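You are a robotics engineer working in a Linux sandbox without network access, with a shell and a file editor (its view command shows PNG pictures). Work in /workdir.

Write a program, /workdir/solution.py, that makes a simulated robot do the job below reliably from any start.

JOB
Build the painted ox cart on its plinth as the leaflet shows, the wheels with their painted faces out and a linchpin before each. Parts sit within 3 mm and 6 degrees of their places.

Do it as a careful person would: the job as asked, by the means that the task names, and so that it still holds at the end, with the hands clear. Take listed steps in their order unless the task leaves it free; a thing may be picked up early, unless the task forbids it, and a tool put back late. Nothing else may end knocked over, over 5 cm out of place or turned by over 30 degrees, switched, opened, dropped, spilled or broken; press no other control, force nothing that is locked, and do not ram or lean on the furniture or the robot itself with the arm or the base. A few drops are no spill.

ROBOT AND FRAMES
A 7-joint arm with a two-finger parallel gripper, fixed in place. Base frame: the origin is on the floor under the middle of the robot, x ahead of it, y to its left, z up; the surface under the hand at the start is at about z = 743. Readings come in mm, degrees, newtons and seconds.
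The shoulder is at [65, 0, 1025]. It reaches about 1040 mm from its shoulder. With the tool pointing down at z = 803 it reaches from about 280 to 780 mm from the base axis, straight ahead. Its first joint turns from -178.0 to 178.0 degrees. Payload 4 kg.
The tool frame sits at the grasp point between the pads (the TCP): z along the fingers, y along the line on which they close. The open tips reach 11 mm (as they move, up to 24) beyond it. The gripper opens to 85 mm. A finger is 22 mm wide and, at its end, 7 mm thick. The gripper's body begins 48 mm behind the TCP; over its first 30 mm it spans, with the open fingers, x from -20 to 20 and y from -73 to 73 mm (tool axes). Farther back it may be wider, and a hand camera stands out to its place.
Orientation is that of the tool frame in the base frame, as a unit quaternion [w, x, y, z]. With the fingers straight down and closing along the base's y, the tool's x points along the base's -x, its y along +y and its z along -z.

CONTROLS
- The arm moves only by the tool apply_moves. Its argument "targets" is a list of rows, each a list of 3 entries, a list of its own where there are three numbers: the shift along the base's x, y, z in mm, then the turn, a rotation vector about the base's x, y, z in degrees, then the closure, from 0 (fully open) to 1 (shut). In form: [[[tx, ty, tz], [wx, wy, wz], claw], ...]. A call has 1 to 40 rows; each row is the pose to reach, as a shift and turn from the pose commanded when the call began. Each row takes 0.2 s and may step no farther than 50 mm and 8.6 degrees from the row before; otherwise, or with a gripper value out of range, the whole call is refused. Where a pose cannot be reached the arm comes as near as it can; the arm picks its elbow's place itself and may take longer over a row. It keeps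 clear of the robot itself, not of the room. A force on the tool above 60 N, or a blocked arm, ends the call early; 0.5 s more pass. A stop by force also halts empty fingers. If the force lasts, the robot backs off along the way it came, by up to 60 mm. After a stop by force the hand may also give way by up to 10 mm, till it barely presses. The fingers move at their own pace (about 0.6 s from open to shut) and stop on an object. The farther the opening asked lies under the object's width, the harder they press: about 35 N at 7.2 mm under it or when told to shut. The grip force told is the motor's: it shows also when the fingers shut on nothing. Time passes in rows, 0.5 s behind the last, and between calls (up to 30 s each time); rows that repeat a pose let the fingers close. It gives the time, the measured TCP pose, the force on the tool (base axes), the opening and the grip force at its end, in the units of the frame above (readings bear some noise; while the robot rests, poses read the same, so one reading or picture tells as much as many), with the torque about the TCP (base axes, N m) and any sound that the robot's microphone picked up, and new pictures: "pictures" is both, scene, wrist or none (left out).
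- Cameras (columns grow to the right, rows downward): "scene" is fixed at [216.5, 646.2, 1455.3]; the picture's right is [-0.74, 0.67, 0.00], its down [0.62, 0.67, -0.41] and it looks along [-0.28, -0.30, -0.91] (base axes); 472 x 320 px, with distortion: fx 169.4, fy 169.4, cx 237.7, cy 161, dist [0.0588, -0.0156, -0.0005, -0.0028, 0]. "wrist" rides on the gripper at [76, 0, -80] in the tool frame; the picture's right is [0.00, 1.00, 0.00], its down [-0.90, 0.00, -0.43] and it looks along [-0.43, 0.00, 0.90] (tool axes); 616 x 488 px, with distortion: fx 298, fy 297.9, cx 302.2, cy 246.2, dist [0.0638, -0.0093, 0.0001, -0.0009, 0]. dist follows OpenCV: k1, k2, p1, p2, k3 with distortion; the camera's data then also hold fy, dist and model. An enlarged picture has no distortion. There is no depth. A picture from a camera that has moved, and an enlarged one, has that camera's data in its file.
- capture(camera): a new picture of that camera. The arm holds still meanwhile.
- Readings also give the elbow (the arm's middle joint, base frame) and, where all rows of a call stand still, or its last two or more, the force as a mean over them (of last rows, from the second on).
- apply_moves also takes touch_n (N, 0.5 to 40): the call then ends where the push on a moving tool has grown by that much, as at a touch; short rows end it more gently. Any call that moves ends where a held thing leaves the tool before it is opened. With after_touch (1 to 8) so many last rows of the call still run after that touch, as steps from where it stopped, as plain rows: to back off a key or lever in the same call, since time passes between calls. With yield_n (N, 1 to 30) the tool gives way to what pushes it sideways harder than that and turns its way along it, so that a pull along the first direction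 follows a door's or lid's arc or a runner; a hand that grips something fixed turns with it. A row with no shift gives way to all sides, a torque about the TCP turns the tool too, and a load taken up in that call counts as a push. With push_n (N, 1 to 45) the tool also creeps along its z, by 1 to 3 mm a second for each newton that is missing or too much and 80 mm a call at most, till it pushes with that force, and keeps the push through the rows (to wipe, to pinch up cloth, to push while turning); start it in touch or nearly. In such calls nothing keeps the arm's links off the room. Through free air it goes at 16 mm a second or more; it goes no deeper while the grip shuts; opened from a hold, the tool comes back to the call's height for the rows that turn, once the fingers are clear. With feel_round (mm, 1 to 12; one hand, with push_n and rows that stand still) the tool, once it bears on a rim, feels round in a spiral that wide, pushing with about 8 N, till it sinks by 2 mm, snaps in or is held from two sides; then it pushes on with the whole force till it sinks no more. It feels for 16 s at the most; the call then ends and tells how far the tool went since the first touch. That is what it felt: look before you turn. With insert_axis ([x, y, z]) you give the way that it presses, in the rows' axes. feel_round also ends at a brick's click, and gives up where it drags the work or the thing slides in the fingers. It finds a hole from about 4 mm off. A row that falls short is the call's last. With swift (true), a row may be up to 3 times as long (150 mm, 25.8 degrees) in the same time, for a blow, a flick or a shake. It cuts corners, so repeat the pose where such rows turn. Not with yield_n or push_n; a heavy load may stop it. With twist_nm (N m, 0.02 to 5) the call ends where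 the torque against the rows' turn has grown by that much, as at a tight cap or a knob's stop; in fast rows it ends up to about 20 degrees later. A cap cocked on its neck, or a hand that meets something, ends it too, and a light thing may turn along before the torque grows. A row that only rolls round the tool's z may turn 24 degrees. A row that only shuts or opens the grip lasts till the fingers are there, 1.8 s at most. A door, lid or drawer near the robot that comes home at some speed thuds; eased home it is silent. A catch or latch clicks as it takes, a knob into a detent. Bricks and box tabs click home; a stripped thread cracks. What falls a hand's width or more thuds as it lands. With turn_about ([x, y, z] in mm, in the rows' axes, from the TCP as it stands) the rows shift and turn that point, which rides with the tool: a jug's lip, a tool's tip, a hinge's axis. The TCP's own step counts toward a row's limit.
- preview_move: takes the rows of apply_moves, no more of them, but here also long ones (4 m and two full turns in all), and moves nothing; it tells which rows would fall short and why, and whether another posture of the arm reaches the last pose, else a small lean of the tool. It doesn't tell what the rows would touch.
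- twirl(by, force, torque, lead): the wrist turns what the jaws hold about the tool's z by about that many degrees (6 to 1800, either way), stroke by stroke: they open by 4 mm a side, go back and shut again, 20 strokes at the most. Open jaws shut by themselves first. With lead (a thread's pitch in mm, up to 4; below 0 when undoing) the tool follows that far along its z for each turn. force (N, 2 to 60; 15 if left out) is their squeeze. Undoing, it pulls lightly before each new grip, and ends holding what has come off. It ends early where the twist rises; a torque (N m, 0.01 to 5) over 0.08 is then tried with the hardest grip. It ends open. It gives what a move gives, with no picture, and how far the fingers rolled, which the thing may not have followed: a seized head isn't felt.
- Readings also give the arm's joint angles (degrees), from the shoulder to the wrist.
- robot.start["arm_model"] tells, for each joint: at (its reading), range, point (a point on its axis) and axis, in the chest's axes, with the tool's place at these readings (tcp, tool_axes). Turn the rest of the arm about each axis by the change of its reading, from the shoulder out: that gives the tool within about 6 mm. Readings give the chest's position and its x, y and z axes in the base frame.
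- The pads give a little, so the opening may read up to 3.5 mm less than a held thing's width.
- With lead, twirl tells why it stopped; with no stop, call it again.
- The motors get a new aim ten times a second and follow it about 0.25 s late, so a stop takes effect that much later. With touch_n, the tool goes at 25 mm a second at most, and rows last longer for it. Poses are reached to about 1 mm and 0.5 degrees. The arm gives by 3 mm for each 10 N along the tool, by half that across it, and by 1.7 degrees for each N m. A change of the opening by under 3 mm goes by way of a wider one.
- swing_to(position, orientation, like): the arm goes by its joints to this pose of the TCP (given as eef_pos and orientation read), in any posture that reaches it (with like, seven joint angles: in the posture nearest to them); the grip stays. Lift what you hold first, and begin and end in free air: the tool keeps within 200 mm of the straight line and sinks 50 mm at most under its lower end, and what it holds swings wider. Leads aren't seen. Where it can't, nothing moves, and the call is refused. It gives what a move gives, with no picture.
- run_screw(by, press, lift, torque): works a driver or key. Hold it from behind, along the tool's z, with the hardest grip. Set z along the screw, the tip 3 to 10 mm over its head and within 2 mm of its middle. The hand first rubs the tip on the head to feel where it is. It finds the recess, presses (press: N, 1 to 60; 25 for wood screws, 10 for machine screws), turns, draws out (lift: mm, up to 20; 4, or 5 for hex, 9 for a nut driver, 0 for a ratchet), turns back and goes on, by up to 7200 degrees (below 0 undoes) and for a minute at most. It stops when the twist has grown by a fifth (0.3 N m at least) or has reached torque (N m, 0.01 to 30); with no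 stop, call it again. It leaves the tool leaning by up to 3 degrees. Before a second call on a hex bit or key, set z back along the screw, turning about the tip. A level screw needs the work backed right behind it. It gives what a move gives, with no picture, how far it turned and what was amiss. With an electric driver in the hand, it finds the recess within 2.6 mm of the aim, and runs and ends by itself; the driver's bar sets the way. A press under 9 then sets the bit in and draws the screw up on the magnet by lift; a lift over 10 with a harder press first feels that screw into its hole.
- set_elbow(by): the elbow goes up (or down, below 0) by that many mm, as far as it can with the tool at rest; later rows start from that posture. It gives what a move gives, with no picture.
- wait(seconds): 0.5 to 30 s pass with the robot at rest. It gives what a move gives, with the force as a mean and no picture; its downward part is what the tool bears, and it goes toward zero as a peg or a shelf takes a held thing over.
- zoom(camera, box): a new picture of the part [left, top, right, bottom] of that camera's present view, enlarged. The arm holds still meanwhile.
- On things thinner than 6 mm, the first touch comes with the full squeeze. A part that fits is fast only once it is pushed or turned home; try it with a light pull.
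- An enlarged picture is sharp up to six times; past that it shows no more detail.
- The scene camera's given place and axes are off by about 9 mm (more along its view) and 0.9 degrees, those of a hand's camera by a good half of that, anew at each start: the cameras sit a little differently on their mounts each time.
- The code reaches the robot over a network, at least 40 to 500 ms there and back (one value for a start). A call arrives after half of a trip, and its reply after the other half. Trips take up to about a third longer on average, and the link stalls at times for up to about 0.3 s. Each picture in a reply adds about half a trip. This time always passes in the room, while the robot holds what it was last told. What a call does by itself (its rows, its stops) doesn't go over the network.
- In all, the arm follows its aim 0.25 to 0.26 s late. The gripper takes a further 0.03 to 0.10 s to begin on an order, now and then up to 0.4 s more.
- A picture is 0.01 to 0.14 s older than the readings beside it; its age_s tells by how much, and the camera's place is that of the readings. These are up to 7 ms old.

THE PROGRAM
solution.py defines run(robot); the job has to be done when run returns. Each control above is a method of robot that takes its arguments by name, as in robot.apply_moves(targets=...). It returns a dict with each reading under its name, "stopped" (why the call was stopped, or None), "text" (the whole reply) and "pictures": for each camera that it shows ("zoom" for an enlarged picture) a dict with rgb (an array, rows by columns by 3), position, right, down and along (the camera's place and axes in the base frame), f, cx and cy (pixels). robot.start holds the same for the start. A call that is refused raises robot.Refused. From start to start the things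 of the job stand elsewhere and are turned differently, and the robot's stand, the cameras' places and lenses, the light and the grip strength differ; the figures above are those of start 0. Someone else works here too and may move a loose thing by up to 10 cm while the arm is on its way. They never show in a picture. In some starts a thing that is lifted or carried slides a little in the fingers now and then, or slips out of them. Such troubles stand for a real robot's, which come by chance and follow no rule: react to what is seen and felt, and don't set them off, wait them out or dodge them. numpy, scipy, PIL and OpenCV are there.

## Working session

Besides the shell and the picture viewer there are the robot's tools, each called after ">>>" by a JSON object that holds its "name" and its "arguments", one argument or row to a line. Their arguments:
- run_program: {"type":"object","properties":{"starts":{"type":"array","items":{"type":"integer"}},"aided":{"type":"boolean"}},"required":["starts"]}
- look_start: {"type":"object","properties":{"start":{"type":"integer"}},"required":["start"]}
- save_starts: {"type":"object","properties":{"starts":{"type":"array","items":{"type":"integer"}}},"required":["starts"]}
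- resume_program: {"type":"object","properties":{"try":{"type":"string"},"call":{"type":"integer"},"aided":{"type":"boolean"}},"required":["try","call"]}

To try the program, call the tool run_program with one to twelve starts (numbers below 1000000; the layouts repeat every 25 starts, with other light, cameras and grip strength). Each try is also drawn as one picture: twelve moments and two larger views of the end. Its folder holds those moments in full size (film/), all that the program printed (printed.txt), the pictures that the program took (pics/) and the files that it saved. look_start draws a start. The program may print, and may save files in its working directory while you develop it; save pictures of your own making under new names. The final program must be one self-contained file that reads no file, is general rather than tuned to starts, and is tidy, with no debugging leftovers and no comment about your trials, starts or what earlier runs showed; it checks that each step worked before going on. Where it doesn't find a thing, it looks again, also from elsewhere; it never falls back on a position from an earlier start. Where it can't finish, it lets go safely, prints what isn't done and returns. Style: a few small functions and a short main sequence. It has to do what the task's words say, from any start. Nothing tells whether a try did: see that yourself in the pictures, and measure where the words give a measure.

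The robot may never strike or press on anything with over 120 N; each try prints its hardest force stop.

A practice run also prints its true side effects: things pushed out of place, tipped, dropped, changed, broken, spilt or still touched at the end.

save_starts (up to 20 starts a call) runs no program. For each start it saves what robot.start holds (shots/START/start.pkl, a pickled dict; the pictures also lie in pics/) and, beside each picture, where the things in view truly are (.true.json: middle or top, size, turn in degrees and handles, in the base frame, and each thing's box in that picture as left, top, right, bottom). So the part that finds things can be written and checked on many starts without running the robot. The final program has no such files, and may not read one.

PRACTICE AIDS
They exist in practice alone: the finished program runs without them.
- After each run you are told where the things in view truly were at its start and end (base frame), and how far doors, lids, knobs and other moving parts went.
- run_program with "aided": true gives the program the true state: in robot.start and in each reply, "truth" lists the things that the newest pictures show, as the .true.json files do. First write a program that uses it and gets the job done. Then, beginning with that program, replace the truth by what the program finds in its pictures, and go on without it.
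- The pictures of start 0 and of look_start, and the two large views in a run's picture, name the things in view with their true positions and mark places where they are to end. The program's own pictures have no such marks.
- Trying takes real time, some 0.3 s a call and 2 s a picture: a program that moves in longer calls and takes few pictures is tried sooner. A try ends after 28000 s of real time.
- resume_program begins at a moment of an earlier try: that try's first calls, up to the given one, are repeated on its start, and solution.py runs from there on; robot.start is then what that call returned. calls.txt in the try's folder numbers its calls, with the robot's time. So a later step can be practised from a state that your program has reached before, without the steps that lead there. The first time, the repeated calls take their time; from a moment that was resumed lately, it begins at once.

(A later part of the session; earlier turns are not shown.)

```bash
cd /workdir; cat src/60_plan.py
```

```text
# ---------------------------------------------------------------- grips and seats

class Kind:
    """How a part may be gripped, how it may lie on the table, and how it goes home.

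    The twins are the turns that leave the part the same. It goes home over a depth, the way that its own axes give,
    with the points leads going first. From as near as near, it finds the rest of the way by itself.
    """

    def __init__(self, spots, twins, lying, depth, near, way=(0, 0, -1), leads=((0, 0, 0),)):
        self.spots, self.twins, self.lying = spots, twins, lying
        self.depth, self.near, self.way, self.leads = depth, near, np.array(way), leads


def turns(step, axis="rz"):
    return [pose(**{axis: angle}) for angle in range(0, 360, step)]


def across(width, frames, cost=0.0, sides=turns(180), room=1000):
    """Spots to grip, the better first: the pads close along each frame's y, on a width, with room under its z."""
    return [(width, cost + 0.4 * rank, frame @ side, room) for rank, frame in enumerate(frames) for side in sides]


def board_spots(*xs):
    return across(5, [pose(x, 0, 45) for x in xs]) + across(61, [pose(0, y, 30.5, rx=90) for y in (2.5, -2.5)], 4)


UPRIGHT, ON_SIDE = pose(), pose(rx=90)
KINDS = {
    "plinth": Kind(across(16, [pose(0, -210, 80, rz=90)]), [], [], 0, 0),
    "axle": Kind(across(20, [pose(x, 0, 14) for x in (0, 25, -25)])
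                 + across(49, [pose(x, 0, 28, rz=90) for x in (33.3, -33.3)], 4, room=8)
                 + across(13, [pose(x, 0, 10, rx=roll) for roll in (90, 60, 120) for x in (72, -72)], 8),
                 turns(180), [UPRIGHT, ON_SIDE, pose(rx=-90)], 46, 15),
    "pole": Kind(across(16, [pose(0, y, 7, rz=90 * np.sign(y)) for y in (55, 45, 20, -45, -20, -60)], 0, [pose()])
                 + across(14, [pose(0, y, 7, ry=90) @ pose(rz=90) for y in (0, 20, -20, -50)], 4),
                 [pose(), pose(z=14, ry=180)], [UPRIGHT, pose(ry=90)], 40, 7, leads=[(0, 82.5, 7), (0, -127.5, 7)]),
    "bed": Kind(across(40, [pose(0, y, z, rz=90) for z in (29, 38) for y in (0, 25, -25)], room=13),
                turns(180), [UPRIGHT], 12, 5),
    "wheel": Kind(across(12, [pose(6, rx=roll) @ pose(z=51, rz=90) for roll in (0, 30, -30)])
                  + across(26, [pose(17, ry=90)], 4, turns(30), room=5),
                  turns(15, "rx"), [pose(ry=-90)], 38, 2, way=(-1, 0, 0)),
    "linchpin": Kind(across(12, [pose(z=z) for z in (12, 9, 15)]) + across(38, [pose(z=1, rx=90)], 30),
                     turns(20), [pose(ry=90)], 18, 6, leads=[(0, 0, -16)]),
    "stake": Kind(across(18, [pose(z=z) for z in (43, 30)], 0, turns(90)),
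                  turns(90), [ON_SIDE], 14, 6, leads=[(0, 0, -14)]),
    "long board": Kind(board_spots(0, 20, -20, 40, -40), turns(180), [ON_SIDE], 60, 25),
    "short board": Kind(board_spots(0, 12, -12), turns(180), [ON_SIDE], 60, 25),
    "yoke": Kind(across(16, [pose(z=15)]) + across(14, [pose(x, 0, 16.8, rx=90) for x in (35, -35)], 4),
                 turns(180), [UPRIGHT, ON_SIDE], 22, 4),
}

# The leaflet's steps: a part, the part that it sits on, and its seat there.
STEPS = [("axle", "plinth", pose(z=66.8)), ("pole", "axle", pose(0, -82.5, 20)), ("bed", "plinth", pose(z=100.8)),
         *[("wheel", "axle", side @ pose(58.5, 0, 9.7)) for side in turns(180)],
         *[("linchpin", "axle", side @ pose(84, 0, 16.5)) for side in turns(180)],
         *[("stake", "bed", pose(45 * i, 69 * j, 16)) for i, j in FOUR],
         *[("long board", "bed", side @ pose(45, 0, 16, rz=90)) for side in turns(180)],
         *[("short board", "bed", side @ pose(0, 69, 16)) for side in turns(180)],
         ("yoke", "plinth", pose(0, -210, 94.8))]
PARTS = {name for name, _, _ in STEPS}
UNCOVERED = 5  # From this step on, the parts stay in reach to the end.


class Seat:
    """A place for a part: a pose on a host (None: on the table), which it reaches over a depth along a way."""

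    def __init__(self, host, at, depth, near, way=(0, 0, -1), leads=((0, 0, 0),), twin=pose(), cost=0.0):
        self.host, self.at, self.twin, self.cost = host, at, twin, cost
        self.depth, self.near, self.own_way, self.leads = depth, near, np.array(way), leads

    @property
    def frame(self):
        return self.host.pose if self.host else np.eye(4)

    @property
    def way(self):
        return self.frame[:3, :3] @ self.own_way

    def pose(self, out=0.0):
        """The part's pose on the seat, or a distance before it."""
        at = self.at @ self.twin
        at[:3, 3] -= out * self.own_way
        return self.frame @ at

    def offset(self, at):
        """How far a part at a pose still has to go, and the shift that would bring its first lead in line."""
        misses = put(self.pose(), self.leads) - put(at, self.leads)
        gaps = misses @ self.way
        return gaps.max(), misses[0] - gaps[0] * self.way

    def holds(self, part, out=0.0, tolerance=3.5):
        """Tells whether a part is on the seat, or a distance before it, as any of its twins."""
        wanted = Thing(part.name, self.pose(out))
        misfit = cKDTree(put(wanted.pose, part.shape.points)).query(put(part.pose, part.shape.sparse))[0].max()
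        return length(wanted.middle - part.middle) < tolerance and misfit < tolerance + 2


class PoleSeat(Seat):
    """The pole lies in the axle's notch and points at the plinth's front peg."""

    def __init__(self, plinth, *args, **options):
        super().__init__(*args, **options)
        self.plinth = plinth

    @property
    def frame(self):
        peg_in_host = put(inv(self.host.pose) @ self.plinth.pose, [0, -210, 0])
        return self.host.pose @ pose(rz=heading(peg_in_host) + 90)


def seats_for(bench, name, host_name, at):
    """A step's seat, once for each of the part's twins."""
    kind, host = KINDS[name], next(thing for thing in bench.cart if thing.name == host_name)
    make = partial(PoleSeat, bench.cart[0]) if name == "pole" else Seat
    return [make(host, at, kind.depth, kind.near, at[:3, :3] @ kind.way, kind.leads, twin) for twin in kind.twins]


class Grip:
    """A way to take a part: hold is the tool's pose on it, once the pads have tipped the part by slant.

    Till then the part is off their middle by skew. The hand comes with the opening and by the way of door, and takes
    the part off by the shift lift.
    """

    def __init__(self, part, hold, slant, skew, width, cost):
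        self.part, self.hold, self.slant, self.skew, self.width, self.cost = part, hold, slant, skew, width, cost
        self.opening = self.door = self.lift = None

    @property
    def tool(self):
        return self.part.pose @ self.slant @ self.hold


def lean_of(tool):
    return np.degrees(np.arccos(np.clip(-tool[2, 2], -1, 1)))


def lean_cost(tool):
    return (lean_of(tool) / 25) ** 2 if lean_of(tool) < 97 else np.inf


def strain(arm, tool):
    """What a stretched arm and a far turn of the first joint cost at a pose."""
    joints = arm.joints(tool)
    return (max(35 - joints[3], 0) / 12) ** 2 + (max(joints[0] - 92, 0) / 6) ** 2


def doors(tool):
    """The shifts by which the hand may leave a pose before it rises, with their prices: upward, or backward."""
    upward = [(0, 25 * unit([0, 0, 1] - tool[2, 1] * tool[:3, 1]))] if abs(tool[2, 1]) < 0.6 else []
    return upward + [(by / 50, -by * tool[:3, 2]) for by in (30, 70, 130) if lean_of(tool) > 10]


def way_out(at, door):
    """Some poses on the way from a pose through a door and up."""
    return [motion(door * share + [0, 0, up]) @ at for share, up in ((0.5, 0), (1, 0), (1, 35), (1, 80), (1, 140))]


def room_at(tools, opening, part, things):
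    """The least gap, up to 5, between the hand at these poses and the things; 0 if it touches the part or the table."""
    room = 5
    for tool in tools:
        hand = Thing("hand", tool, hand_shape(opening))
        room = clearance(hand, [MAST, *things], room)
        if room < 1.2 or lowest([hand]) < TABLE or clearance(hand, [part], 0.5) < 0.5:
            return 0
    return room


def room_for(tool, width, part, things, skew=0):
    """What it costs that the hand is cramped round a part, with the best opening and door for it."""
    best = (np.inf, 0, None)
    if clearance(Thing("hand", tool, hand_shape(width)), things, 1) < 0:
        return best
    for gap, price in ((8, 0), (5, 0.3), (14, 0.6), (22, 1), (3, 1.5)):
        opening = min(width + 2 * (gap + skew), 85)
        at_part = room_at([tool], opening, part, things) if price < best[0] else 0
        for toll, door in doors(tool):
            if at_part and price + toll + (5 - at_part) ** 2 / 4 < best[0]:
                if room := min(at_part, room_at(way_out(tool, door), opening, part, things)):
                    best = min(best, (price + toll + (5 - room) ** 2 / 4, opening, door), key=lambda one: one[0])
    return best


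def lift_for(grip, things):
    """The price and the shift that take a gripped part off without running it into something."""
    part = Thing(grip.part.name, grip.part.pose @ grip.slant)
    least = clearance(part, things, 2) - 1.5
    lifts = [(toll, door + [0, 0, 3]) for toll, door in doors(grip.tool)]
    lifts.insert(int(abs(grip.tool[2, 1]) < 0.6), (0, np.array([0, 0, 28.0])))
    free = (lift for lift in lifts
            if all(clearance(Thing(part.name, at), things, 2) > least for at in way_out(part.pose, lift[1])))
    return next(free, (10, lifts[0][1]))


# Where a spot may lie on the pads, the better first: its distance from their middle line and from their tips.
BITES = np.array(sorted(itertools.product(range(-8, 9), np.arange(2.25, 8.1, 0.25)),
                        key=lambda at: -min(11 - abs(at[0]), at[1]) - (at[1] - abs(at[0])) / 100))


def pads_on(width, floors):
    """The tool's pose in a spot's frame, and how deep the pads bite, such that the finger tips clear the floors.

    Each floor is given as its normal and the spot's height over it.
    """
    fits = np.ones(len(BITES), bool)
    for (x, y, z), height in floors:
        fits &= height + BITES @ [x, z] - 11 * abs(x) - (width / 2 + 9) * abs(y) > 1.6
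    aside, bite = BITES[fits.argmax()]
    return motion([aside, 0, bite - tip_reach(width)]), min(11 - abs(aside), bite) * fits.any()


def grips_on(part, tilt):
    """The grips on a part as it lies, in which it is tipped by tilt as the pads close."""
    floor = lowest([part])
    for width, cost, frame, room in KINDS[part.name].spots:
        placed = part.pose @ frame
        pivot = np.r_[placed[:2, 3], floor if width < 6 else placed[2, 3]]
        tip = motion(turn=tilt * unit(np.cross([0, 0, 1], placed[:3, 1])), about=pivot)
        skew = round(length((tip @ placed - placed)[:3, 3]))
        for pitch in range(-180, 180, 10):
            pitched = facing_down(0, pitch)
            spot = tip @ placed @ pitched
            if lean_of(spot) < 72 and skew < 18:
                back, bite = pads_on(width, [(spot[2, :3], spot[2, 3] - floor), (pitched[2, :3], room)])
                if bite:
                    yield Grip(part, frame @ pitched @ back, inv(part.pose) @ tip @ part.pose, skew, width,
                               cost + lean_cost(spot) + (tilt / 3) ** 2 + max(4.5 - bite, 0) ** 2 / 4)


def choose_seat(bench, name, hold, width, seats, limit=np.inf):
    """The cheapest of the seats for a part held so: its cost, the seat (or None), and the hand's opening and door."""
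    arm, options, best = bench.arm, [], (limit, None, 0, None)
    for seat in seats:
        home = seat.pose() @ hold
        cost = seat.cost + lean_cost(home)
        if cost < limit and arm.reaches(home) and arm.reaches(seat.pose(seat.depth + 12) @ hold):
            options.append((cost + strain(arm, home), seat, home))
    for cost, seat, home in sorted(options, key=lambda option: option[0]):
        if cost < best[0]:
            price, opening, door = room_for(home, width, Thing(name, seat.pose()), bench.things)
            if cost + price < best[0] and arm.reaches(motion(door) @ home):
                best = (cost + price, seat, opening, door)
    return best


def is_like(a, b):
    return length((a - b)[:3, 3]) < 10 and length(turn_between(a, b)) < 25


def grip_cost(bench, grip, seats, limit):
    """The whole cost of a grip, with that of the best seat for it if seats are given; inf if it is over the limit."""
    arm, others, cost = bench.arm, bench.besides([grip.part]), grip.cost
    onward = min(seat.cost + lean_cost(seat.pose() @ grip.hold) for seat in seats) if seats else 0
    if cost + onward > limit - 0.01 or not arm.reaches(grip.tool) or not arm.reaches(raised(grip.tool, 25)):
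        return np.inf
    price, grip.opening, grip.door = room_for(grip.tool, grip.width, grip.part, others, grip.skew)
    cost += price + strain(arm, grip.tool) + 6 * sum(is_like(grip.tool, failed) for failed in bench.fumbles)
    if cost + onward >= limit:
        return np.inf
    price, grip.lift = lift_for(grip, others)
    if not seats:
        return cost + price
    onward, seat, *_ = choose_seat(bench, grip.part.name, grip.hold, grip.width, seats, limit - cost - price)
    return cost + price + onward if seat else np.inf


def choose_grip(bench, parts, seats=(), limit=np.inf):
    """The cheapest grip on one of the parts that (if seats are given) can bring it to one of them, or None."""
    best = None
    for tilt in sorted(range(-20, 21, 4), key=abs):
        if (tilt / 3) ** 2 < limit:
            for grip in sorted((grip for part in parts for grip in grips_on(part, tilt)), key=lambda grip: grip.cost):
                if grip.cost < limit and (cost := grip_cost(bench, grip, seats, limit)) < limit:
                    best, limit, grip.cost = grip, cost, cost
    return best


def within_reach(arm, name, seats, shift=(0, 0, 0)):
    """Tells whether a part, in its best grip, can be brought over one of the seats, were they shifted."""
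    holds = [KINDS[name].spots[0][2] @ facing_down(0, pitch) @ pose(z=-16) for pitch in (0, 20, -20)]
    return any(arm.reaches(motion(shift) @ seat.pose(seat.depth + 20) @ hold) for seat in seats for hold in holds)


def standing(name, turn):
    """The pose of a part that is turned so and stands with its middle over the origin."""
    thing = Thing(name, turn)
    return motion(-np.r_[thing.middle[:2], lowest([thing])]) @ turn


def rests_for(bench, name):
    """Free places to set a part down and take a new grip, the better first: in its rack, or on the table."""
    on_end = [at @ standing(name, pose(ry=90)) for _, at in BOARD_SLOTS] if "board" in name else []
    slots = {"board rack": [at for other, at in BOARD_SLOTS if "board" in name] + on_end,
             "stake rack": [at for other, at in STAKE_SOCKETS if other == name],
             "wheel rest": [WHEEL_IN_REST[1][1]] * (name == "wheel")}
    rests = [Seat(rack, motion(turn=[0, 0, turn], about=Thing(name, at).middle) @ at, 18, 6)
             for rack in bench.things for at in slots.get(rack.name, ()) for turn in (0, 180)]
    spot = bench.free_spot()
    rests += [Seat(None, motion(spot) @ turn @ standing(name, lying), 0, 20)
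              for lying in KINDS[name].lying for turn in turns(45)]
    others = bench.besides(bench.strayed(name)[:1])
    return [rest for rest in rests if clearance(Thing(name, rest.pose(rest.depth + 8)), others) > 5]


def detours_for(bench, name, seats):
    """The rests, once for each of the part's twins, each with the cost of going on from there to one of the seats."""
    detours = []
    for rank, rest in enumerate(rests_for(bench, name)):
        grip = choose_grip(bench, [Thing(name, rest.pose())], seats, 24)
        cost = 5 + (grip.cost if grip else 40 + rank / 4)
        detours += [Seat(rest.host, rest.at, rest.depth, rest.near, twin=twin, cost=cost) for twin in KINDS[name].twins]
    return detours




def bearings(bench, part, step):
    """Headings all round, first those that run along or across the things nearest to a part."""
    near = sorted(bench.besides([part]), key=lambda thing: clearance(part, [thing], 30))[:2]
    return [heading(thing.pose[:3, 0]) + turn for thing in near for turn in (0, 90, 180, 270)] + [*range(0, 360, step)]


def shifts_for(bench, part):
    """Shifts that a part is free to make, first those that give it the most room; ties are broken by chance.

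    A part that is high up only gets a nudge, which may tip it, so its upper half alone counts.
    """
    others, high_up = [MAST, *bench.besides([part])], lowest([part]) > bench.table.height + 30
    own, *walls = (put(thing.pose, thing.shape.sparse) for thing in [part, *others])
    own, walls = (points[points[:, 2] > (part.middle[2] - 3) * high_up, :2] for points in (own, np.vstack(walls)))
    walls, least, found = cKDTree(walls), np.clip(clearance(part, others), -3, 1) - 1.5, []
    for yaw in bearings(bench, part, 15):
        chance = bench.rng.random()
        for size in range(9, 15 if high_up else 130, 5):
            shift = put(pose(rz=yaw), [size, 0, 0])
            if not high_up and clearance(Thing(part.name, motion(shift) @ part.pose), others, 1) < least:
                break
            room = np.sqrt(np.minimum(walls.query(own + shift[:2])[0], 45)).mean()
            to_edge = bench.table.margin(own + shift[:2]).min()
            found.append((room - size / 250 - max(30 - to_edge, 0) / 15 + 0.2 * chance, shift))
    return [shift for _, shift in sorted(found, key=lambda entry: -entry[0])]


def presses_on(part, yaws):
    """Poses of the shut fingers with their tips on a part's top, first the upright ones near its middle."""
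    points, normals, _ = part.shape.skin
    top = put(part.pose, points[normals @ part.pose[2, :3] > 0.6] + part.shape.middle)
    spots = top[[length((top - part.middle)[:, :2]).argmin(), *spread_out(top, 14)]] if len(top) else []
    tips = [(0, 0, 0), (0, 8, 0), (0, 0, 5), (0, 0, -5), (30, -11, 0), (-30, 11, 0), (55, -11, 0), (-55, 11, 0)]
    presses = [(length((spot - part.middle)[:2]) / 4 + abs(pitch) / 8 + abs(x + y),
                motion(spot) @ facing_down(yaw, pitch) @ pose(x, y, -tip_reach(0)))
               for spot in spots for yaw in yaws for pitch, x, y in tips]
    return [press for _, press in sorted(presses, key=lambda entry: entry[0])]


def choose_drag(bench, part):
    """A press on a part, the door to it and a shift by which the shut fingers can drag the part; or None."""
    others = [MAST, *bench.besides([part])]

    def has_room(tools):
        return all(bench.arm.reaches(tool) and
                   clearance(Thing("hand", raised(tool, 1), hand_shape(0)), others, 2) > 0.8 for tool in tools)

    ways_in = ((press, door) for press in presses_on(part, bearings(bench, part, 30)) if has_room([press])
               for _, door in doors(press)[:2] if has_room(way_out(press, door)[:3]))
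    ways_in = list(itertools.islice(ways_in, 150))
    return next(((press, door, shift) for shift in shifts_for(bench, part)[:60] for press, door in ways_in
                 if has_room(between(motion(shift) @ press, press, 6) + [motion(shift + door) @ press])), None)
```

```bash
cd /workdir; cat src/70_build.py; cat dev/overlay.py dev/inject.py dev/resume.py
```

```text
# ---------------------------------------------------------------- moving a part

def let_go(bench, opening, door, top):
    """Opens the fingers, slides them off through a door and rises over a height."""
    arm = bench.arm
    arm.grip(opening)
    arm.probe(motion(door) @ arm.aim, 4, 8)
    arm.go(*bench.way_up(arm.aim, top + 30))


def grasp(bench, grip):
    """Comes down on a part, looking at it on the way, and shuts the fingers on it."""
    arm, part, views = bench.arm, grip.part, []
    top = highest([part])
    arm.grip(grip.opening)
    bench.travel(bench.overhead(motion(grip.door) @ grip.tool, bench.ceiling))
    bench.watch(part, views)
    bench.check_around(part, views[-1])
    arm.go(*bench.way_up(motion(grip.door) @ grip.tool, top + 8)[::-1])
    bench.watch(part, views)
    before = motion(grip.door) @ grip.tool
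    arm.go(raised(before, max(arm.aim[2, 3] - before[2, 3] - 3, 0)))
    if not (arm.probe(before) or arm.probe(grip.tool)) or length((grip.tool - arm.pose)[:3, 3]) < 2.5:
        arm.grip(0)
        if -4 < arm.width - grip.width < 6:
            return
    bench.doubt(part if part.name in PARTS else bench.group_of(part)[0])
    let_go(bench, grip.opening, grip.door, top)
    raise Setback(f"the fingers did not get hold of the {part.name}")


def drag(bench, part, press, door, shift):
    """Sets the shut fingers on a part and draws it along."""
    arm, before = bench.arm, motion(door) @ press
    note("drag", part.name, press, door, shift)
    arm.grip(0)
    bench.travel(bench.overhead(before, bench.ceiling))
    arm.go(bench.way_up(before, bench.ceiling)[0], raised(before, max(highest([part]) - lowest(bench.load(before)), 0)))
    if arm.probe(before, force=2) or arm.probe(raised(press, 3), force=2) or arm.probe(raised(press, -6), 1, 2):
        arm.move(motion(shift) @ arm.aim, step=3, push_n=3, insert_axis=[0, 0, -1])
        part.pose = motion((arm.pose - press)[:3, 3] * [1, 1, 0]) @ part.pose
    bench.doubt(part)
    arm.move(raised(arm.pose, 3))
    let_go(bench, 0, door, highest([part]))


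def is_hung(part, seat):
    """Tells whether a part that goes home sideways has begun to do so."""
    gap, _ = seat.offset(part.pose)
    return abs(seat.way[2]) < 0.5 and gap < seat.depth and seat.holds(part, gap, 12)


def fetch(bench, grip, targets):
    """Takes a part in the fingers and, unless it hangs on its way to the first target already, lifts it."""
    arm, part = bench.arm, grip.part
    grasp(bench, grip)
    anchor = motion(put(inv(arm.pose) @ grip.tool, [0, 0, 0]) * [1, 0, 1]) @ inv(grip.hold)
    tip = turn_between(anchor, inv(arm.pose) @ part.pose)
    bench.take_out(part)
    bench.held = Held(part, anchor, grip.width, SKEWED if length(tip) > 2 else GRIPPED, targets)
    if not is_hung(part, targets[0]):
        arm.go(motion(grip.lift) @ arm.aim, step=4)
        if length(tip) > 2:
            arm.go(*bench.way_up(arm.aim, TABLE + 50))
            bench.held.track(bench.look(), bench.things, [np.r_[0, 0, 0, tip * share] for share in (0.5, 1)])


def line_up(bench, seat, out, aside=(0, 0, 0)):
    """Brings the held part to a distance before its seat; backs off a little if it touches something on the way."""
    arm, in_hand = bench.arm, bench.held.at
    tool = motion(aside) @ seat.pose(out) @ inv(in_hand)
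    if length(turn_between(arm.pose, tool)) < 0.6:
        tool = arm.shifted_to(tool, put(in_hand, seat.leads[0]))
    if arm.probe(tool, force=5):
        arm.go(motion(-3 * seat.way) @ arm.aim)


def carry(bench, seat):
    """Brings the held part before a seat, looking at both on the way."""
    arm, held, views = bench.arm, bench.held, []
    top = highest(bench.group_of(seat.host)) if seat.host else TABLE + 30
    near = seat.pose(seat.depth + 12) @ inv(held.at)
    aside = near[:3, 1] * [1, 1, 0] * np.sign(near[:3, 1] @ (arm.shoulder - near[:3, 3])) * 70
    bench.travel(bench.overhead(motion(aside) @ near, top + 25))
    bench.watch(seat.host, views)
    arm.go(*bench.way_up(seat.pose(seat.depth + 12) @ inv(held.at), top + 20)[::-1])
    for out in (12, 5):
        line_up(bench, seat, seat.depth + out)
        bench.watch(seat.host, views)


def insert(bench, seat):
    """Feeds the held part home. Where it catches, the hand looks, then feels for the way in or lines it up again."""
    arm, held, aside = bench.arm, bench.held, np.zeros(3)

    def feed(out, **options):
        return arm.probe(motion((seat.offset(bench.held_pose)[0] - out) * seat.way) @ arm.aim, **options)

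    def look():
        bench.watch(seat.host, [])
        return seat.offset(bench.held_pose)

    for _ in range(7):
        line_up(bench, seat, np.clip(seat.offset(bench.held_pose)[0], 0, seat.depth + 0.5) + 2.5, aside)
        touched = feed(-9, step=1.3, force=3)
        gap, miss = caught_at, caught_miss = seat.offset(bench.held_pose)
        if gap > seat.near or not touched:
            caught_at, _ = gap, miss = look()
            if touched and gap > seat.depth + 10:
                break
            if touched and gap > seat.near and length(miss - caught_miss) < 1.5:
                arm.feel_for_hole(seat.way)
                gap, miss = look()
        note("gap", caught_at, gap, inv(seat.pose()) @ bench.held_pose, held.slid, touched)
        if touched and gap < seat.near and length(miss) < 3.5:
            return
        if length(miss) >= 3.5 and gap < seat.depth:
            feed(seat.depth + 3, force=15)
        aside = -miss * (gap < caught_at - 2 and length(miss) < 3)
    feed(seat.depth + 15, force=15)
    if seat.host:
        bench.doubt(bench.group_of(seat.host)[0])
    raise Setback(f"the {held.part.name} does not go home")


def is_seated(bench, part, seat, views):
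    """Fits a part to the pictures, from the seat and from its last pose; tells whether they show it on the seat."""
    found = []
    for start, handicap in ((seat.pose(), 0), (part.pose, 0.03)):
        part.pose = start
        found.append((fit([Body([part], SETTLING)], views, bench.things, (4, 2, 1)) - handicap, part.pose))
    quality, at = max(found, key=lambda entry: entry[0])
    part.pose = rolled_up(part.name, at)
    note("confirm", quality, inv(seat.pose()) @ at, part.name)
    return quality > 0.5 and seat.holds(part) and (part.name != "wheel" or faces_right(part, views, bench.things))


def confirm(bench, part, seat):
    """Looks at a doubted part from three sides, and clears the doubt if it is on the seat."""
    views = [bench.look(), *bench.close_views(part.middle, (50, -50), 0, 230)]
    if seat.host and not bench.track(bench.group_of(seat.host), views[:]):
        bench.miss(bench.group_of(seat.host)[0])
    if is_seated(bench, part, seat, views):
        del bench.doubted[part]


def deliver(bench, targets):
    """Takes the held part to the best of the targets, sets it there and lets go."""
    held = bench.held
    _, seat, opening, door = choose_seat(bench, held.part.name, inv(held.at), held.width, targets)
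    if not seat:
        raise Setback(f"there is no place for the {held.part.name} as it is held")
    held.hints.append(seat.pose())
    if not is_hung(Thing(held.part.name, bench.held_pose), seat):
        carry(bench, seat)
    insert(bench, seat)
    bench.release(bench.held_pose)
    let_go(bench, opening, door, highest([held.part]))
    confirm(bench, held.part, seat)


def set_down(bench):
    """Lowers the held part on a free spot of the table, however it is held, and lets go."""
    arm, held, spot = bench.arm, bench.held, bench.free_spot()
    tool = motion(turn=[0, 0, heading(spot - arm.shoulder) - heading(arm.aim[:3, 3] - arm.shoulder)]) @ arm.aim
    tool = motion(spot - put(tool @ held.at, held.part.shape.middle)) @ tool
    bench.travel(raised(tool, bench.table.height + 40 - lowest(bench.load(tool))))
    arm.probe(raised(arm.aim, -65), step=2, force=3)
    bench.release(bench.held_pose)
    let_go(bench, min(held.width + 20, 85), -40 * arm.aim[:3, 2], highest([held.part]))


# ---------------------------------------------------------------- building

def slide_plinth(bench, shifts):
    """Slides the plinth by its front post, by the first of the shifts that there is room for."""
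    arm, cart = bench.arm, bench.cart
    others = [MAST, *bench.besides(cart)]
    free = (shift for shift in shifts
            if all(clearance(Thing(thing.name, motion(shift * share) @ thing.pose), others) > 3
                   for thing in cart for share in (0.3, 0.65, 1)))
    shift, grip = next(free, None), choose_grip(bench, cart[:1])
    if shift is None or grip is None:
        return
    grasp(bench, grip)
    gripped_at = arm.pose
    arm.move(motion(shift + 3 * unit(shift)) @ arm.aim, step=4)
    shift = (arm.pose - gripped_at)[:3, 3] * [1, 1, 0]
    for thing in cart:
        thing.pose = motion(shift) @ thing.pose
    bench.drawn += shift
    arm.move(arm.pose)
    let_go(bench, grip.opening, grip.door, highest(cart))
    bench.watch(cart[0], [])


def bring_into_reach(bench, name, seats):
    """Draws the plinth nearer if a seat is too far out; before the last step, it goes back to near its old place."""
    arm, drawn = bench.arm, bench.drawn
    if name == STEPS[-1][0] and length(drawn) > 35:
        slide_plinth(bench, [-drawn * share for share in (1, 1 - 30 / length(drawn))])
    if not within_reach(arm, name, seats):
        inward = unit((arm.shoulder - seats[0].pose()[:3, 3]) * [1, 1, 0])
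        shifts = (put(pose(rz=turn), size * inward) for size in range(10, 200, 10) for turn in (0, 20, -20, 40, -40))
        slide_plinth(bench, (shift for shift in shifts if within_reach(arm, name, seats, shift - 6 * inward)))


def plan(bench, parts, seats):
    """A grip on one of the parts (or None), and where that may be taken: to the seats, or to a rest for a new grip."""
    if grip := choose_grip(bench, parts, seats, 10.5):
        return grip, seats
    targets = seats + detours_for(bench, parts[0].name, seats)
    return choose_grip(bench, parts, targets), targets


def take_up(bench, name, seats):
    """Fetches a loose part, one that has strayed first. If no grip is found or grips fail, it is dragged free."""
    parts = bench.strayed(name)[:1] or bench.loose(name)
    grip, targets = plan(bench, parts, seats)
    if (not grip or len(bench.fumbles) > 1) and (way := choose_drag(bench, parts[0])):
        bench.fumbles.clear()
        drag(bench, parts[0], *way)
    elif grip:
        note("plan", name, grip.cost, grip.tool, "lean", lean_of(grip.tool), grip.width, grip.opening, grip.slant, len(targets) - len(seats))
        bench.fumbles.append(grip.tool)
        fetch(bench, grip, targets)
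        bench.fumbles.clear()
    else:
        bench.doubt(parts[0])
        raise Setback(f"there is no grip on the {name}")


def work_on(bench, step):
    """Takes a step of the leaflet one stage further; the step is done once a part has been seen on its seat."""
    name, host_name, at = STEPS[step]
    seats = seats_for(bench, name, host_name, at)
    if seated := [part for part in bench.loose(name) if seats[0].holds(part)]:
        bench.mount(seated[0], step, seats[0].frame @ at)
    elif not bench.held:
        bring_into_reach(bench, name, seats)
        take_up(bench, name, seats)
    elif bench.held.setbacks < 4:
        deliver(bench, bench.held.targets if bench.held.setbacks < 2 else detours_for(bench, name, seats))
    else:
        set_down(bench)


def undone(bench):
    return [step for step in range(len(STEPS)) if step not in bench.mounted.values()]


def advance(bench):
    """Finds what is not known, then works on the first step that is not done."""
    if not bench.table:
        bench.survey()
    bench.clear_doubts()
    work_on(bench, undone(bench)[0])


def attempt(bench, action):
    """Does an action and takes note of a setback. A part that was lost is sought under the hand first."""
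    try:
        action(bench)
    except (Setback, bench.arm.robot.Refused) as setback:
        print(f"Setback: {setback}.")
        if bench.held and (isinstance(setback, Slip) or bench.arm.width < 1.2):
            fallen = Thing(bench.held.part.name, bench.held_pose)
            note("DROPPED", fallen.name, fallen.pose)
            bench.release(raised(fallen.pose, bench.table.height - lowest([fallen])))
        elif bench.held:
            bench.held.setbacks += 1


def build(bench):
    """Goes on till every step is done, or many attempts in a row have brought no new one."""
    most = idle = 0
    while undone(bench) and idle < 24:
        attempt(bench, advance)
        most, idle = max(most, len(bench.mounted)), 0 if len(bench.mounted) > most else idle + 1


def inspect(bench):
    """Looks at the finished cart from all round; a part that is not seen on its seat is looked at from near."""
    views = bench.close_views(put(bench.cart[0].pose, [0, -40, 110]), (90, 30, -30, -90), 0, 290)
    if not (views and bench.track(bench.cart, views[:])):
        bench.miss(bench.cart[0])
    for part, step in list(bench.mounted.items()):
        seat = seats_for(bench, *STEPS[step])[0]
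        if step >= UNCOVERED and not is_seated(bench, part, seat, views):
            part.pose = seat.pose()
            bench.doubt(part)
            confirm(bench, part, seat)


def retire(bench):
    """Sets down what is still held, and lifts the hand clear of everything."""
    if bench.held:
        set_down(bench)
    bench.arm.go(*bench.way_up(bench.arm.aim, bench.ceiling + 80))


def run(robot):
    bench = Bench(robot)
    build(bench)
    if not undone(bench):
        attempt(bench, inspect)
        build(bench)
    attempt(bench, retire)
    missing = [STEPS[step][0] for step in undone(bench)]
    print(f"Not done: {', '.join(missing)}." if missing else "The ox cart is built.")


# ======== development overlay ========
import pickle, time, os, traceback, warnings
warnings.simplefilter("ignore")
np.set_printoptions(suppress=True, precision=2, linewidth=200)
_LOG = open("log.txt", "w"); _REC = []; _S = dict(n=0, bench=None, calls=0)
def desc(M):
    return '[%.1f %.1f %.1f | %.1f %.1f %.1f]' % (*M[:3, 3], *Rotation.from_matrix(M[:3, :3]).as_euler('xyz', degrees=True))
def _fmt(x):
    if isinstance(x, np.ndarray) and x.shape == (4, 4): return desc(x)
    if isinstance(x, (float, np.floating)): return '%.2f' % x
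    return str(x)
def note(*a):
    b = _S['bench']
    _LOG.write('%6.1f c%-3d %s\n' % (b.arm.reading['time'] if b else 0, _S['calls'], ' '.join(map(_fmt, a)))); _LOG.flush()
_print = print
def print(*a):
    note('PRINT', *a)
    if str(a[0]).startswith(('Not done', 'The ox')): _print(*a)
_init = Bench.__init__
def _binit(self, robot):
    _init(self, robot); _S['bench'] = self
Bench.__init__ = _binit
_call = Arm.call
def _c(self, control, aim, **k):
    try: r = _call(self, control, aim, **k)
    except self.robot.Refused as e:
        note('   REFUSED', control, str(e)[:150], aim, np.round(k.get('like', []))); raise
    finally: _S['calls'] += 1
    ex = {a: b for a, b in k.items() if a not in ('targets', 'position', 'orientation', 'like')}
    t = k.get('targets')
    note('   .', control[:5], (len(t), np.round(t[-1][0], 1).tolist(), round(t[-1][2], 2)) if t else '', ex or '', self.pose, 'e', (self.pose - aim)[:3, 3].round(1), 'w%.1f' % self.width,
         'F', self.reading.get('ft_force'), (r or '')[:75])
    if (r and 'as much as was asked' not in r) or 'feel_round' in k or 'sound' in self.reading['text'] or 'thud' in self.reading['text']: note('     TEXT', self.reading['text'].replace('\n', ' / ')[:700])
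    return r
Arm.call = _c
_look = Bench.look
def _l(self):
    cap = self.arm.robot.capture; got = {}
    class R:
        def __getattr__(s, n): return getattr(rob, n)
        def capture(s, **k):
            got.update(cap(**k)); return got
    rob = self.arm.robot; self.arm.robot = R()
    try: v = _look(self)
    finally: self.arm.robot = rob; _S['calls'] += 1
    _S['n'] += 1; v.n = _S['n']; v.truth = got.get('truth')
    pic = dict(got['pictures']['wrist']); pic['rgb'] = cv2.imencode('.jpg', pic['rgb'], [1, 97, cv2.IMWRITE_JPEG_SAMPLING_FACTOR, cv2.IMWRITE_JPEG_SAMPLING_FACTOR_444])[1]
    _REC.append(dict(n=v.n, pic=pic, tool=self.arm.pose, width=self.arm.width, truth=v.truth, mount=self.lens.mount, gains=self.lens.gains, call=_S['calls'],
                     groups=[[(t.name, t.pose) for t in g] for g in self.groups], held=self.held and self.held.part.name, in_hand=self.held and self.held.at, anchor=self.held and self.held.anchor, fits=[], doubted=[t.name for t in self.doubted]))
    note('  look', v.n, list(got) if v.n == 1 else '')
    return v
Bench.look = _l
_fit = fit
def fit(bodies, views, scene, *a, **k):
    q = _fit(bodies, views, scene, *a, **k)
    if len(bodies) < 3 and hasattr(views[-1], 'n') and not _S.get('search'):
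        for b in bodies:
            note('     fit', [v.n for v in views], b.things[0].name, len(b.things), 'q', b.quality, 'n', b.seen, b.moved)
            _REC[views[-1].n - 1]['fits'].append(([(t.name, t.pose) for t in b.things], b.quality))
    elif len(bodies) > 3:
        note('mount', views[0].lens.mount, views[0].lens.gains, ' '.join('%s %.2f z%.1f;' % (b.things[0].name, b.quality, b.things[0].pose[2, 3] - TABLE) for b in bodies))
    return q
_search = search
def search(kit, *a, **k):
    _S['search'] = 1; r = _search(kit, *a, **k); _S['search'] = 0; note('   search', kit[0][0], r[0], r[1][0].pose if r[1] else ''); return r
TN = {'yoke': 'ox yoke', 'stake': 'grooved stake', 'long board': 'long cart board', 'short board': 'short cart board', 'wheel': 'cart wheel', 'axle': 'cart axle', 'pole': 'cart pole', 'linchpin': 'linchpin', 'bed': 'cart bed'}
def terr(v, thing):
    t = getattr(v, 'truth', None)
    if not t: return ''
    c = [x for x in (t['things'] if isinstance(t, dict) else t) if x['name'] == TN.get(thing.name)]
    if not c: return 'T?'
    x = min(c, key=lambda x: length(thing.middle - x['centre'])); return 'Terr %s tilt %d' % ((thing.middle - x['centre']).round(1), x['tilt'])
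_locate = locate
def locate(name, views, *a):
    _S['search'] = 1; t0 = time.process_time(); r = _locate(name, views, *a); _S['search'] = 0
    _REC[views[-1].n - 1]['fits'].append(([(name, r[1])], r[0]))
    note('locate', name, [v.n for v in views], r[0], r[1], terr(views[-1], Thing(name, r[1])), 't%.0f' % (time.process_time() - t0)); return r
_track = Held.track
def _t(self, view, *a):
    _S['search'] = 1; _track(self, view, *a); _S['search'] = 0
    _REC[view.n - 1]['fits'].append(([(self.part.name, view.riders[1].pose)], 1))
    note('  held', view.n, self.part.name, self.slid.round(1), terr(view, view.riders[1]))
Held.track = _t
_run = run
def run(robot):
    t0 = time.process_time()
    try: _run(robot)
    except Exception:
        note(traceback.format_exc()); _print(traceback.format_exc()[-400:])
    finally:
        note('cpu', time.process_time() - t0); pickle.dump(_REC, open('rec.pkl', 'wb'))


# ======== forced drops (development only) ========
DROP_P = {'axle': .4, 'pole': .4, 'bed': .1, 'wheel': .55, 'linchpin': .35, 'stake': .15, 'long board': .7, 'short board': .7, 'yoke': .7}
_D = dict(rng=None, held=None, left=None, done=set())
_call2 = Arm.call
def _c2(self, control, aim, **k):
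    b = _S['bench']
    if _D['rng'] is None: _D['rng'] = np.random.default_rng(int(self.robot.start['pictures']['wrist']['rgb'].sum()))
    rng = _D['rng']
    if b.held is not _D['held']:
        _D['held'] = b.held; _D['left'] = None
        if b.held and id(b.held.part) not in _D['done']:
            _D['done'].add(id(b.held.part))
            if rng.random() < DROP_P[b.held.part.name]: _D['left'] = int(rng.choice([1, 2, 2, 3, 3, 4, 4, 5, 6, 7, 8]))
    if _D['left'] is not None:
        _D['left'] -= 1
        if _D['left'] <= 0 and 'push_n' not in k:
            _D['left'] = None
            op = float(np.clip(1 - (self.width + 9) / 85, 0, 1))
            if control == 'swing_to':
                _call2(self, control, aim, **k)
                d = np.r_[rng.normal(size=2) * 10, 0]
                rows = [[(d * i).tolist(), [0, 0, 0], op] for i in (1, 2, 3, 3)]
            else:
                rows = k['targets']; j = int(rng.integers(len(rows)))
                rows = rows[:j] + [[r[0], r[1], op] for r in rows[j:j + 3]]
                rows = (rows + rows[-1:])[:40]
            to = motion(rows[-1][0], rows[-1][1], self.aim[:3, 3]) @ self.aim
            note('INJECT', b.held.part.name, control)
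            self.closure = op
            _call2(self, 'apply_moves', to, targets=rows)
            raise Slip('forced')
    return _call2(self, control, aim, **k)
Arm.call = _c2

def build(bench):
    while undone(bench):
        step = undone(bench)[0]; n = 0; name = STEPS[step][0]
        while undone(bench) and step == undone(bench)[0] and n < 15:
            attempt(bench, advance); n += 1
            if sum('not found' in m for m in _D.get('msgs', [])[-4:]) > 1: break
        if step in undone(bench):
            note('SKIP', step, name); _D['skip'] = 1; _D['msgs'] = []; _print('skip', name)
            if step < 3: return
            if bench.held: attempt(bench, set_down)
            bench.doubted.clear(); bench.fumbles.clear()
            for p in bench.strayed(name)[:1] or bench.loose(name)[:1]: bench.take_out(p)
            bench.mounted[Thing(name, pose(z=-1000))] = step
_inspect = inspect
def inspect(bench):
    if not _D.get('skip'): _inspect(bench)
_print2 = print
def print(*a):
    _D.setdefault('msgs', []).append(str(a[0])); _print2(*a)
import glob
def restore(robot, run, call, closure=1.0):
    R = pickle.load(open(sorted(glob.glob(f'/workdir/runs/{run}*'))[0] + '/rec.pkl', 'rb'))
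    r = next((r for r in R if r['call'] > call), R[-1])
    b = Bench(robot); b.groups = [[Thing(*t) for t in g] for g in r['groups']]; b.lens.mount = r['mount']; b.lens.gains = r['gains']
    b.arm.closure = closure; _S['calls'] = call
    if r['held']: b.held = Held(Thing(r['held'], r['tool'] @ r['in_hand']), r['anchor'], round(r["width"]), GRIPPED, [])
    b.area = ConvexHull(np.vstack([put(P, SHAPES[n].corners)[:, :2] for g in next(x for x in R if len(x['groups']) > 8)['groups'] for n, P in g])).equations
    return b
```

```bash
cd /workdir; cp -r src old/src_025; cat dev/pd.py dev/p6.py dev/l2.py dev/util.py dev/shows.py lg.sh; ls runs | tail -15
```

```text
from util import *
def note(*a): pass
def state(run,n):
    R=loadrec(run); r=R[n-1]; b=bench_at(r)
    b.table=table_of(R,b)
    for things,q in r['fits']:
        for name,P in things:
            c=[t for t in b.things if t.name==name and len(b.group_of(t))==1]
            if c and len(things)==1: c[-1].pose=P
    b.arm.reading['gripper_width']=20
    return b
if __name__=='__main__':
    b=state(sys.argv[1],int(sys.argv[2])); step=int(sys.argv[3]); name=STEPS[step][0]
    seats=seats_for(b,*STEPS[step]); parts=b.loose(name); print(b.table.height,[desc(p.pose) for p in parts])
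    t=time.time(); g=choose_grip(b,parts); print('any grip',g and (g.cost,g.width,desc(g.tool),g.opening),time.time()-t)
    t=time.time(); D=detours_for(b,name,seats); print(len(D),time.time()-t)
    for d in D[::len(KINDS[name].twins)]: print('  ',d.host and d.host.name,desc(d.pose()),round(d.cost,1))
    t=time.time(); g=choose_grip(b,parts,seats+D); print('grip',g and (g.cost,g.width,desc(g.tool),g.opening),time.time()-t)
from pd import *
import re
from multiprocessing import Pool
def one(a):
    run,s=a.split('/')[:2]; d=f'{run}_start{s}'
    L=[m for l in open(f'/workdir/runs/{d}/log.txt') if (m:=re.search(r' locate (.*?) \[.*?(\d+)\] (\S+)',l))]
    m=max(L[-3:],key=lambda m:float(m[3])) if a.count('/')<2 else next(m for m in L if m[2]==a.split('/')[2])
    name=m[1]; b=state(d+'/',int(m[2])) if 0 else state(d,int(m[2])); part=[g[0] for g in b.groups if len(g)==1 and g[0].name==name][-1]
    b.strays.add(part); step=len(b.cart)-1; seats=seats_for(b,*STEPS[step]); t=time.process_time()
    g,T=plan(b,[part],seats); t1=time.process_time(); w=choose_drag(b,part); t2=time.process_time()
    return '%s %s q%s %s\n    grip %s t%d\n    drag %s t%d'%(a,name,m[3],desc(part.pose),g and ('c%.0f w%d l%d'%(g.cost,g.width,lean_of(g.tool))),t1-t,w and (desc(w[0]),w[1].round(),w[2].round()),t2-t1)
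if __name__=='__main__':
    with Pool(2) as p: print('\n'.join(p.map(one,sys.argv[1:],1)))
from util import *
import re
from multiprocessing import Pool
TN = {'yoke': 'ox yoke', 'stake': 'grooved stake', 'long board': 'long cart board', 'short board': 'short cart board', 'wheel': 'cart wheel', 'axle': 'cart axle', 'pole': 'cart pole', 'linchpin': 'linchpin', 'bed': 'cart bed'}
def build_cases(runs):
    """first-stage searches after each drop, with small copies of their views"""
    out=[]
    for d in sorted(g for run in runs for g in glob.glob(f'/workdir/runs/{run}*')):
        R=pickle.load(open(d+'/rec.pkl','rb')); armed=False; first=[r for r in R if r['n']<=9]
        for l in open(d+'/log.txt'):
            if 'DROPPED' in l: armed=True
            m=re.search(r' locate (.*?) \[(.*?)\] (\S+)',l)
            if m and armed:
                armed=False; ns=[int(x) for x in m[2].split(',')]; name=m[1]; r=R[ns[-1]-1]
                if not r['truth']: continue
                prev=next(x for x in R[:ns[0]-1][::-1] if not x['held'] and name not in x['doubted'])
                G=[[(n,P) for n,P in g] for g in r['groups']]; i=max(k for k,g in enumerate(G) if len(g)==1 and g[0][0]==name)
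                hints=[G[i][0][1]]; del G[i]
                known=[put(P,SHAPES[n].middle) for g in G for n,P in g if n==name]
                hints+=[P for g in prev['groups'] for n,P in g if n==name and all(length(put(P,SHAPES[n].middle)-k)>5 for k in known)]
                T=[x for k in range(ns[0]-1,min(ns[-1]+14,len(R))) if R[k]['truth'] and name in R[k]['doubted'] and k<ns[-1]+14 for x in (R[k]['truth']['things'] if isinstance(R[k]['truth'],dict) else R[k]['truth']) if x['name']==TN[name] and all(length(k2-x['centre'])>7 for k2 in known)]
                if not T: continue
                out.append(dict(id=d.split('/')[-1].replace('_start','/')+'/%d'%ns[0],name=name,recs=[R[n-1] for n in ns],G=G,hints=hints,true=np.array(T[0]['centre']),tilt=T[0]['tilt'],first=first if not out or out[-1]['dir']!=d else None,dir=d))
    for c in out:
        if c['first'] is None: c['first']=next(x['first'] for x in out if x['dir']==c['dir'])
    return out
def setup(c):
    b=bench_at(c['recs'][-1]); b.groups=[[Thing(*t) for t in g] for g in c['G']]; b.held=None
    views=[]
    for r in c['recs']:
        bb=bench_at(r); bb.lens=b.lens; views.append(view_at(r,bb))
    fv=[]
    for r in c['first']:
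        bb=bench_at(r); bb.lens=b.lens; fv.append(view_at(r,bb))
    b.table=Table(fv,[g[0] for g in b.groups if 'rack' in g[0].name or g[0].name in('plinth','wheel rest')])
    return b,views
def one(i):
    c=C[i]; b,views=setup(c); t=time.process_time()
    q,P=locate(c['name'],views,b.things,b.table,c['hints'])
    e=length(Thing(c['name'],P).middle-c['true'])
    return c['id'],c['name'],c['tilt'],q,e,time.process_time()-t
if sys.argv[1:2]==['make']:
    C=build_cases(sys.argv[2:]); pickle.dump(C,open('l2.pkl','wb')); print(len(C)); sys.exit()
C=pickle.load(open('/workdir/dev/l2.pkl','rb'))
if __name__=='__main__':
    cv2.setNumThreads(1)
    I=[i for i,c in enumerate(C) if len(sys.argv)<2 or any(a in c['name'] or a==c['id'] for a in sys.argv[1:])]
    with Pool(2) as p: res=p.map(one,I,1)
    print(' '.join('%s %s t%d q%.2f e%d;'%(i[4:],n[:5],t,q,e) for i,n,t,q,e,_ in res if e>6 or q<0.6))
    print('ok %d/%d'%(sum(r[4]<6 for r in res),len(res)),'mean q',np.mean([r[3] for r in res if r[4]<6]).round(2),'time',np.mean([r[5] for r in res]).round(1))
import glob,json,sys,pickle,time,os
import numpy as np
from PIL import Image
np.set_printoptions(suppress=True,precision=2,linewidth=160)
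for _f in sorted(glob.glob('/workdir/src/*.py')): exec(compile(open(_f).read(),_f,'exec'))
sys.path.insert(0,'/workdir')
from mont import mont
def loadpic(f):
    d=json.load(open(f[:-3]+'json')); d={k:(np.array(v) if isinstance(v,list) else v) for k,v in d.items()}; d['rgb']=np.array(Image.open(f).convert('RGB')); return d
CAM0=pose_of([77,0,-82],np.c_[[0,1,0],[-.9023,0,-.431],[-.431,0,.9023]])
def loadview(f,lens,w=85):
    v=View(loadpic(f),lens); v.name=f; v.riders=[Thing('hand',v.reported@inv(CAM0),hand_shape(w))]; return v
def draw(v,things,scene,S=1,crop=None):
    im=cv2.resize(np.clip(v.rgb,0,255).astype(np.uint8),None,fx=S,fy=S,interpolation=cv2.INTER_CUBIC)
    for t in things:
        P,N,a,b=outline(t,v,scene)
        if not len(P): continue
        uv=v.project(put(t.pose,P)); off,w=match_edges(v,uv,N,a,b,3)
        for p,o,ww in zip(uv,off,w):
            c=(0,255,0) if ww>0 and abs(o)<1.2 else (255,255,0) if ww>0 else (255,0,255)
            x,y=((p+.5)*S-.5).round().astype(int); im[y:y+1+(S>1),x:x+1+(S>1)]=c
    return im
def desc(M):
    return '%7.1f %7.1f %6.1f | %6.1f %6.1f %6.1f'%(*M[:3,3],*Rotation.from_matrix(M[:3,:3]).as_euler('xyz',degrees=True))
def loadrec(run):
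    d=sorted(glob.glob(f'/workdir/runs/{run}*'),key=len)[0]
    return pickle.load(open(d+'/rec.pkl','rb'))
class FakeRobot: start=pickle.load(open('/workdir/shots/0/start.pkl','rb'))
def bench_at(r):
    b=Bench(FakeRobot); b.groups=[[Thing(*t) for t in g] for g in r['groups']]; b.lens.mount=r['mount']; b.lens.gains=r['gains']
    b.arm.reading=dict(b.arm.reading); b.arm.reading.update(eef_pos=r['tool'][:3,3],orientation=np.roll(Rotation.from_matrix(r['tool'][:3,:3]).as_quat(),1),gripper_width=r['width'])
    if r['held']: b.held=Held(Thing(r['held'],r['tool']@r['in_hand']),r.get('anchor',r['in_hand']),round(r['width']),GRIPPED,[]); b.held.at=r['in_hand']
    return b
def view_at(r,b=None):
    b=b or bench_at(r); p=dict(r['pic']); p['rgb']=cv2.imdecode(p['rgb'],1); return View(p,b.lens,b.load(r['tool']))
def note(*a): pass

def table_of(R,b):
    fv=[]
    for r in R[:9]:
        bb=bench_at(r); bb.lens=b.lens; fv.append(view_at(r,bb))
    r=next(x for x in R if len(x['groups'])>8 and x['n']>10)
    return Table(fv,[Thing(*g[0]) for g in r['groups'] if g[0][0] not in ('tin','leaflet')])
from util import *
# python shows.py RUN start/n start/n ... [raw]
ims=[]; raw='raw' in sys.argv; C={}
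for a in sys.argv[2:]:
    if '/' not in a: continue
    s,n=a.split('/'); n=int(n)
    if s not in C: C[s]=pickle.load(open(f'/workdir/runs/{sys.argv[1]}_start{s}/rec.pkl','rb'))
    r=C[s][n-1]; b=bench_at(r); v=view_at(r,b); th=b.things
    for things,q in r['fits']:
        for name,P in things:
            c=[t for t in th+v.riders if t.name==name]
            if c: min(c,key=lambda t:length((t.pose-P)[:3,3])).pose=P
    im=draw(v,[] if raw else [t for t in th+v.riders[1:] if t.name!='leaflet'],th,1)
    cv2.putText(im,a,(5,20),0,.7,(255,255,0),2); ims.append(im)
mont(ims,'../tmp/a.png',3)
#!/bin/bash
# brief log of a run folder
d=$(ls -d /workdir/runs/$1* | head -1); grep -v "search\| \. \|look\|  fit" $d/log.txt | cut -c1-${2:-200}
024_start6
024_start7
024_start9
025_start100
025_start101
025_start102
025_start103
025_start104
025_start105
025_start106
025_start107
025_start108
025_start109
025_start110
025_start111
```

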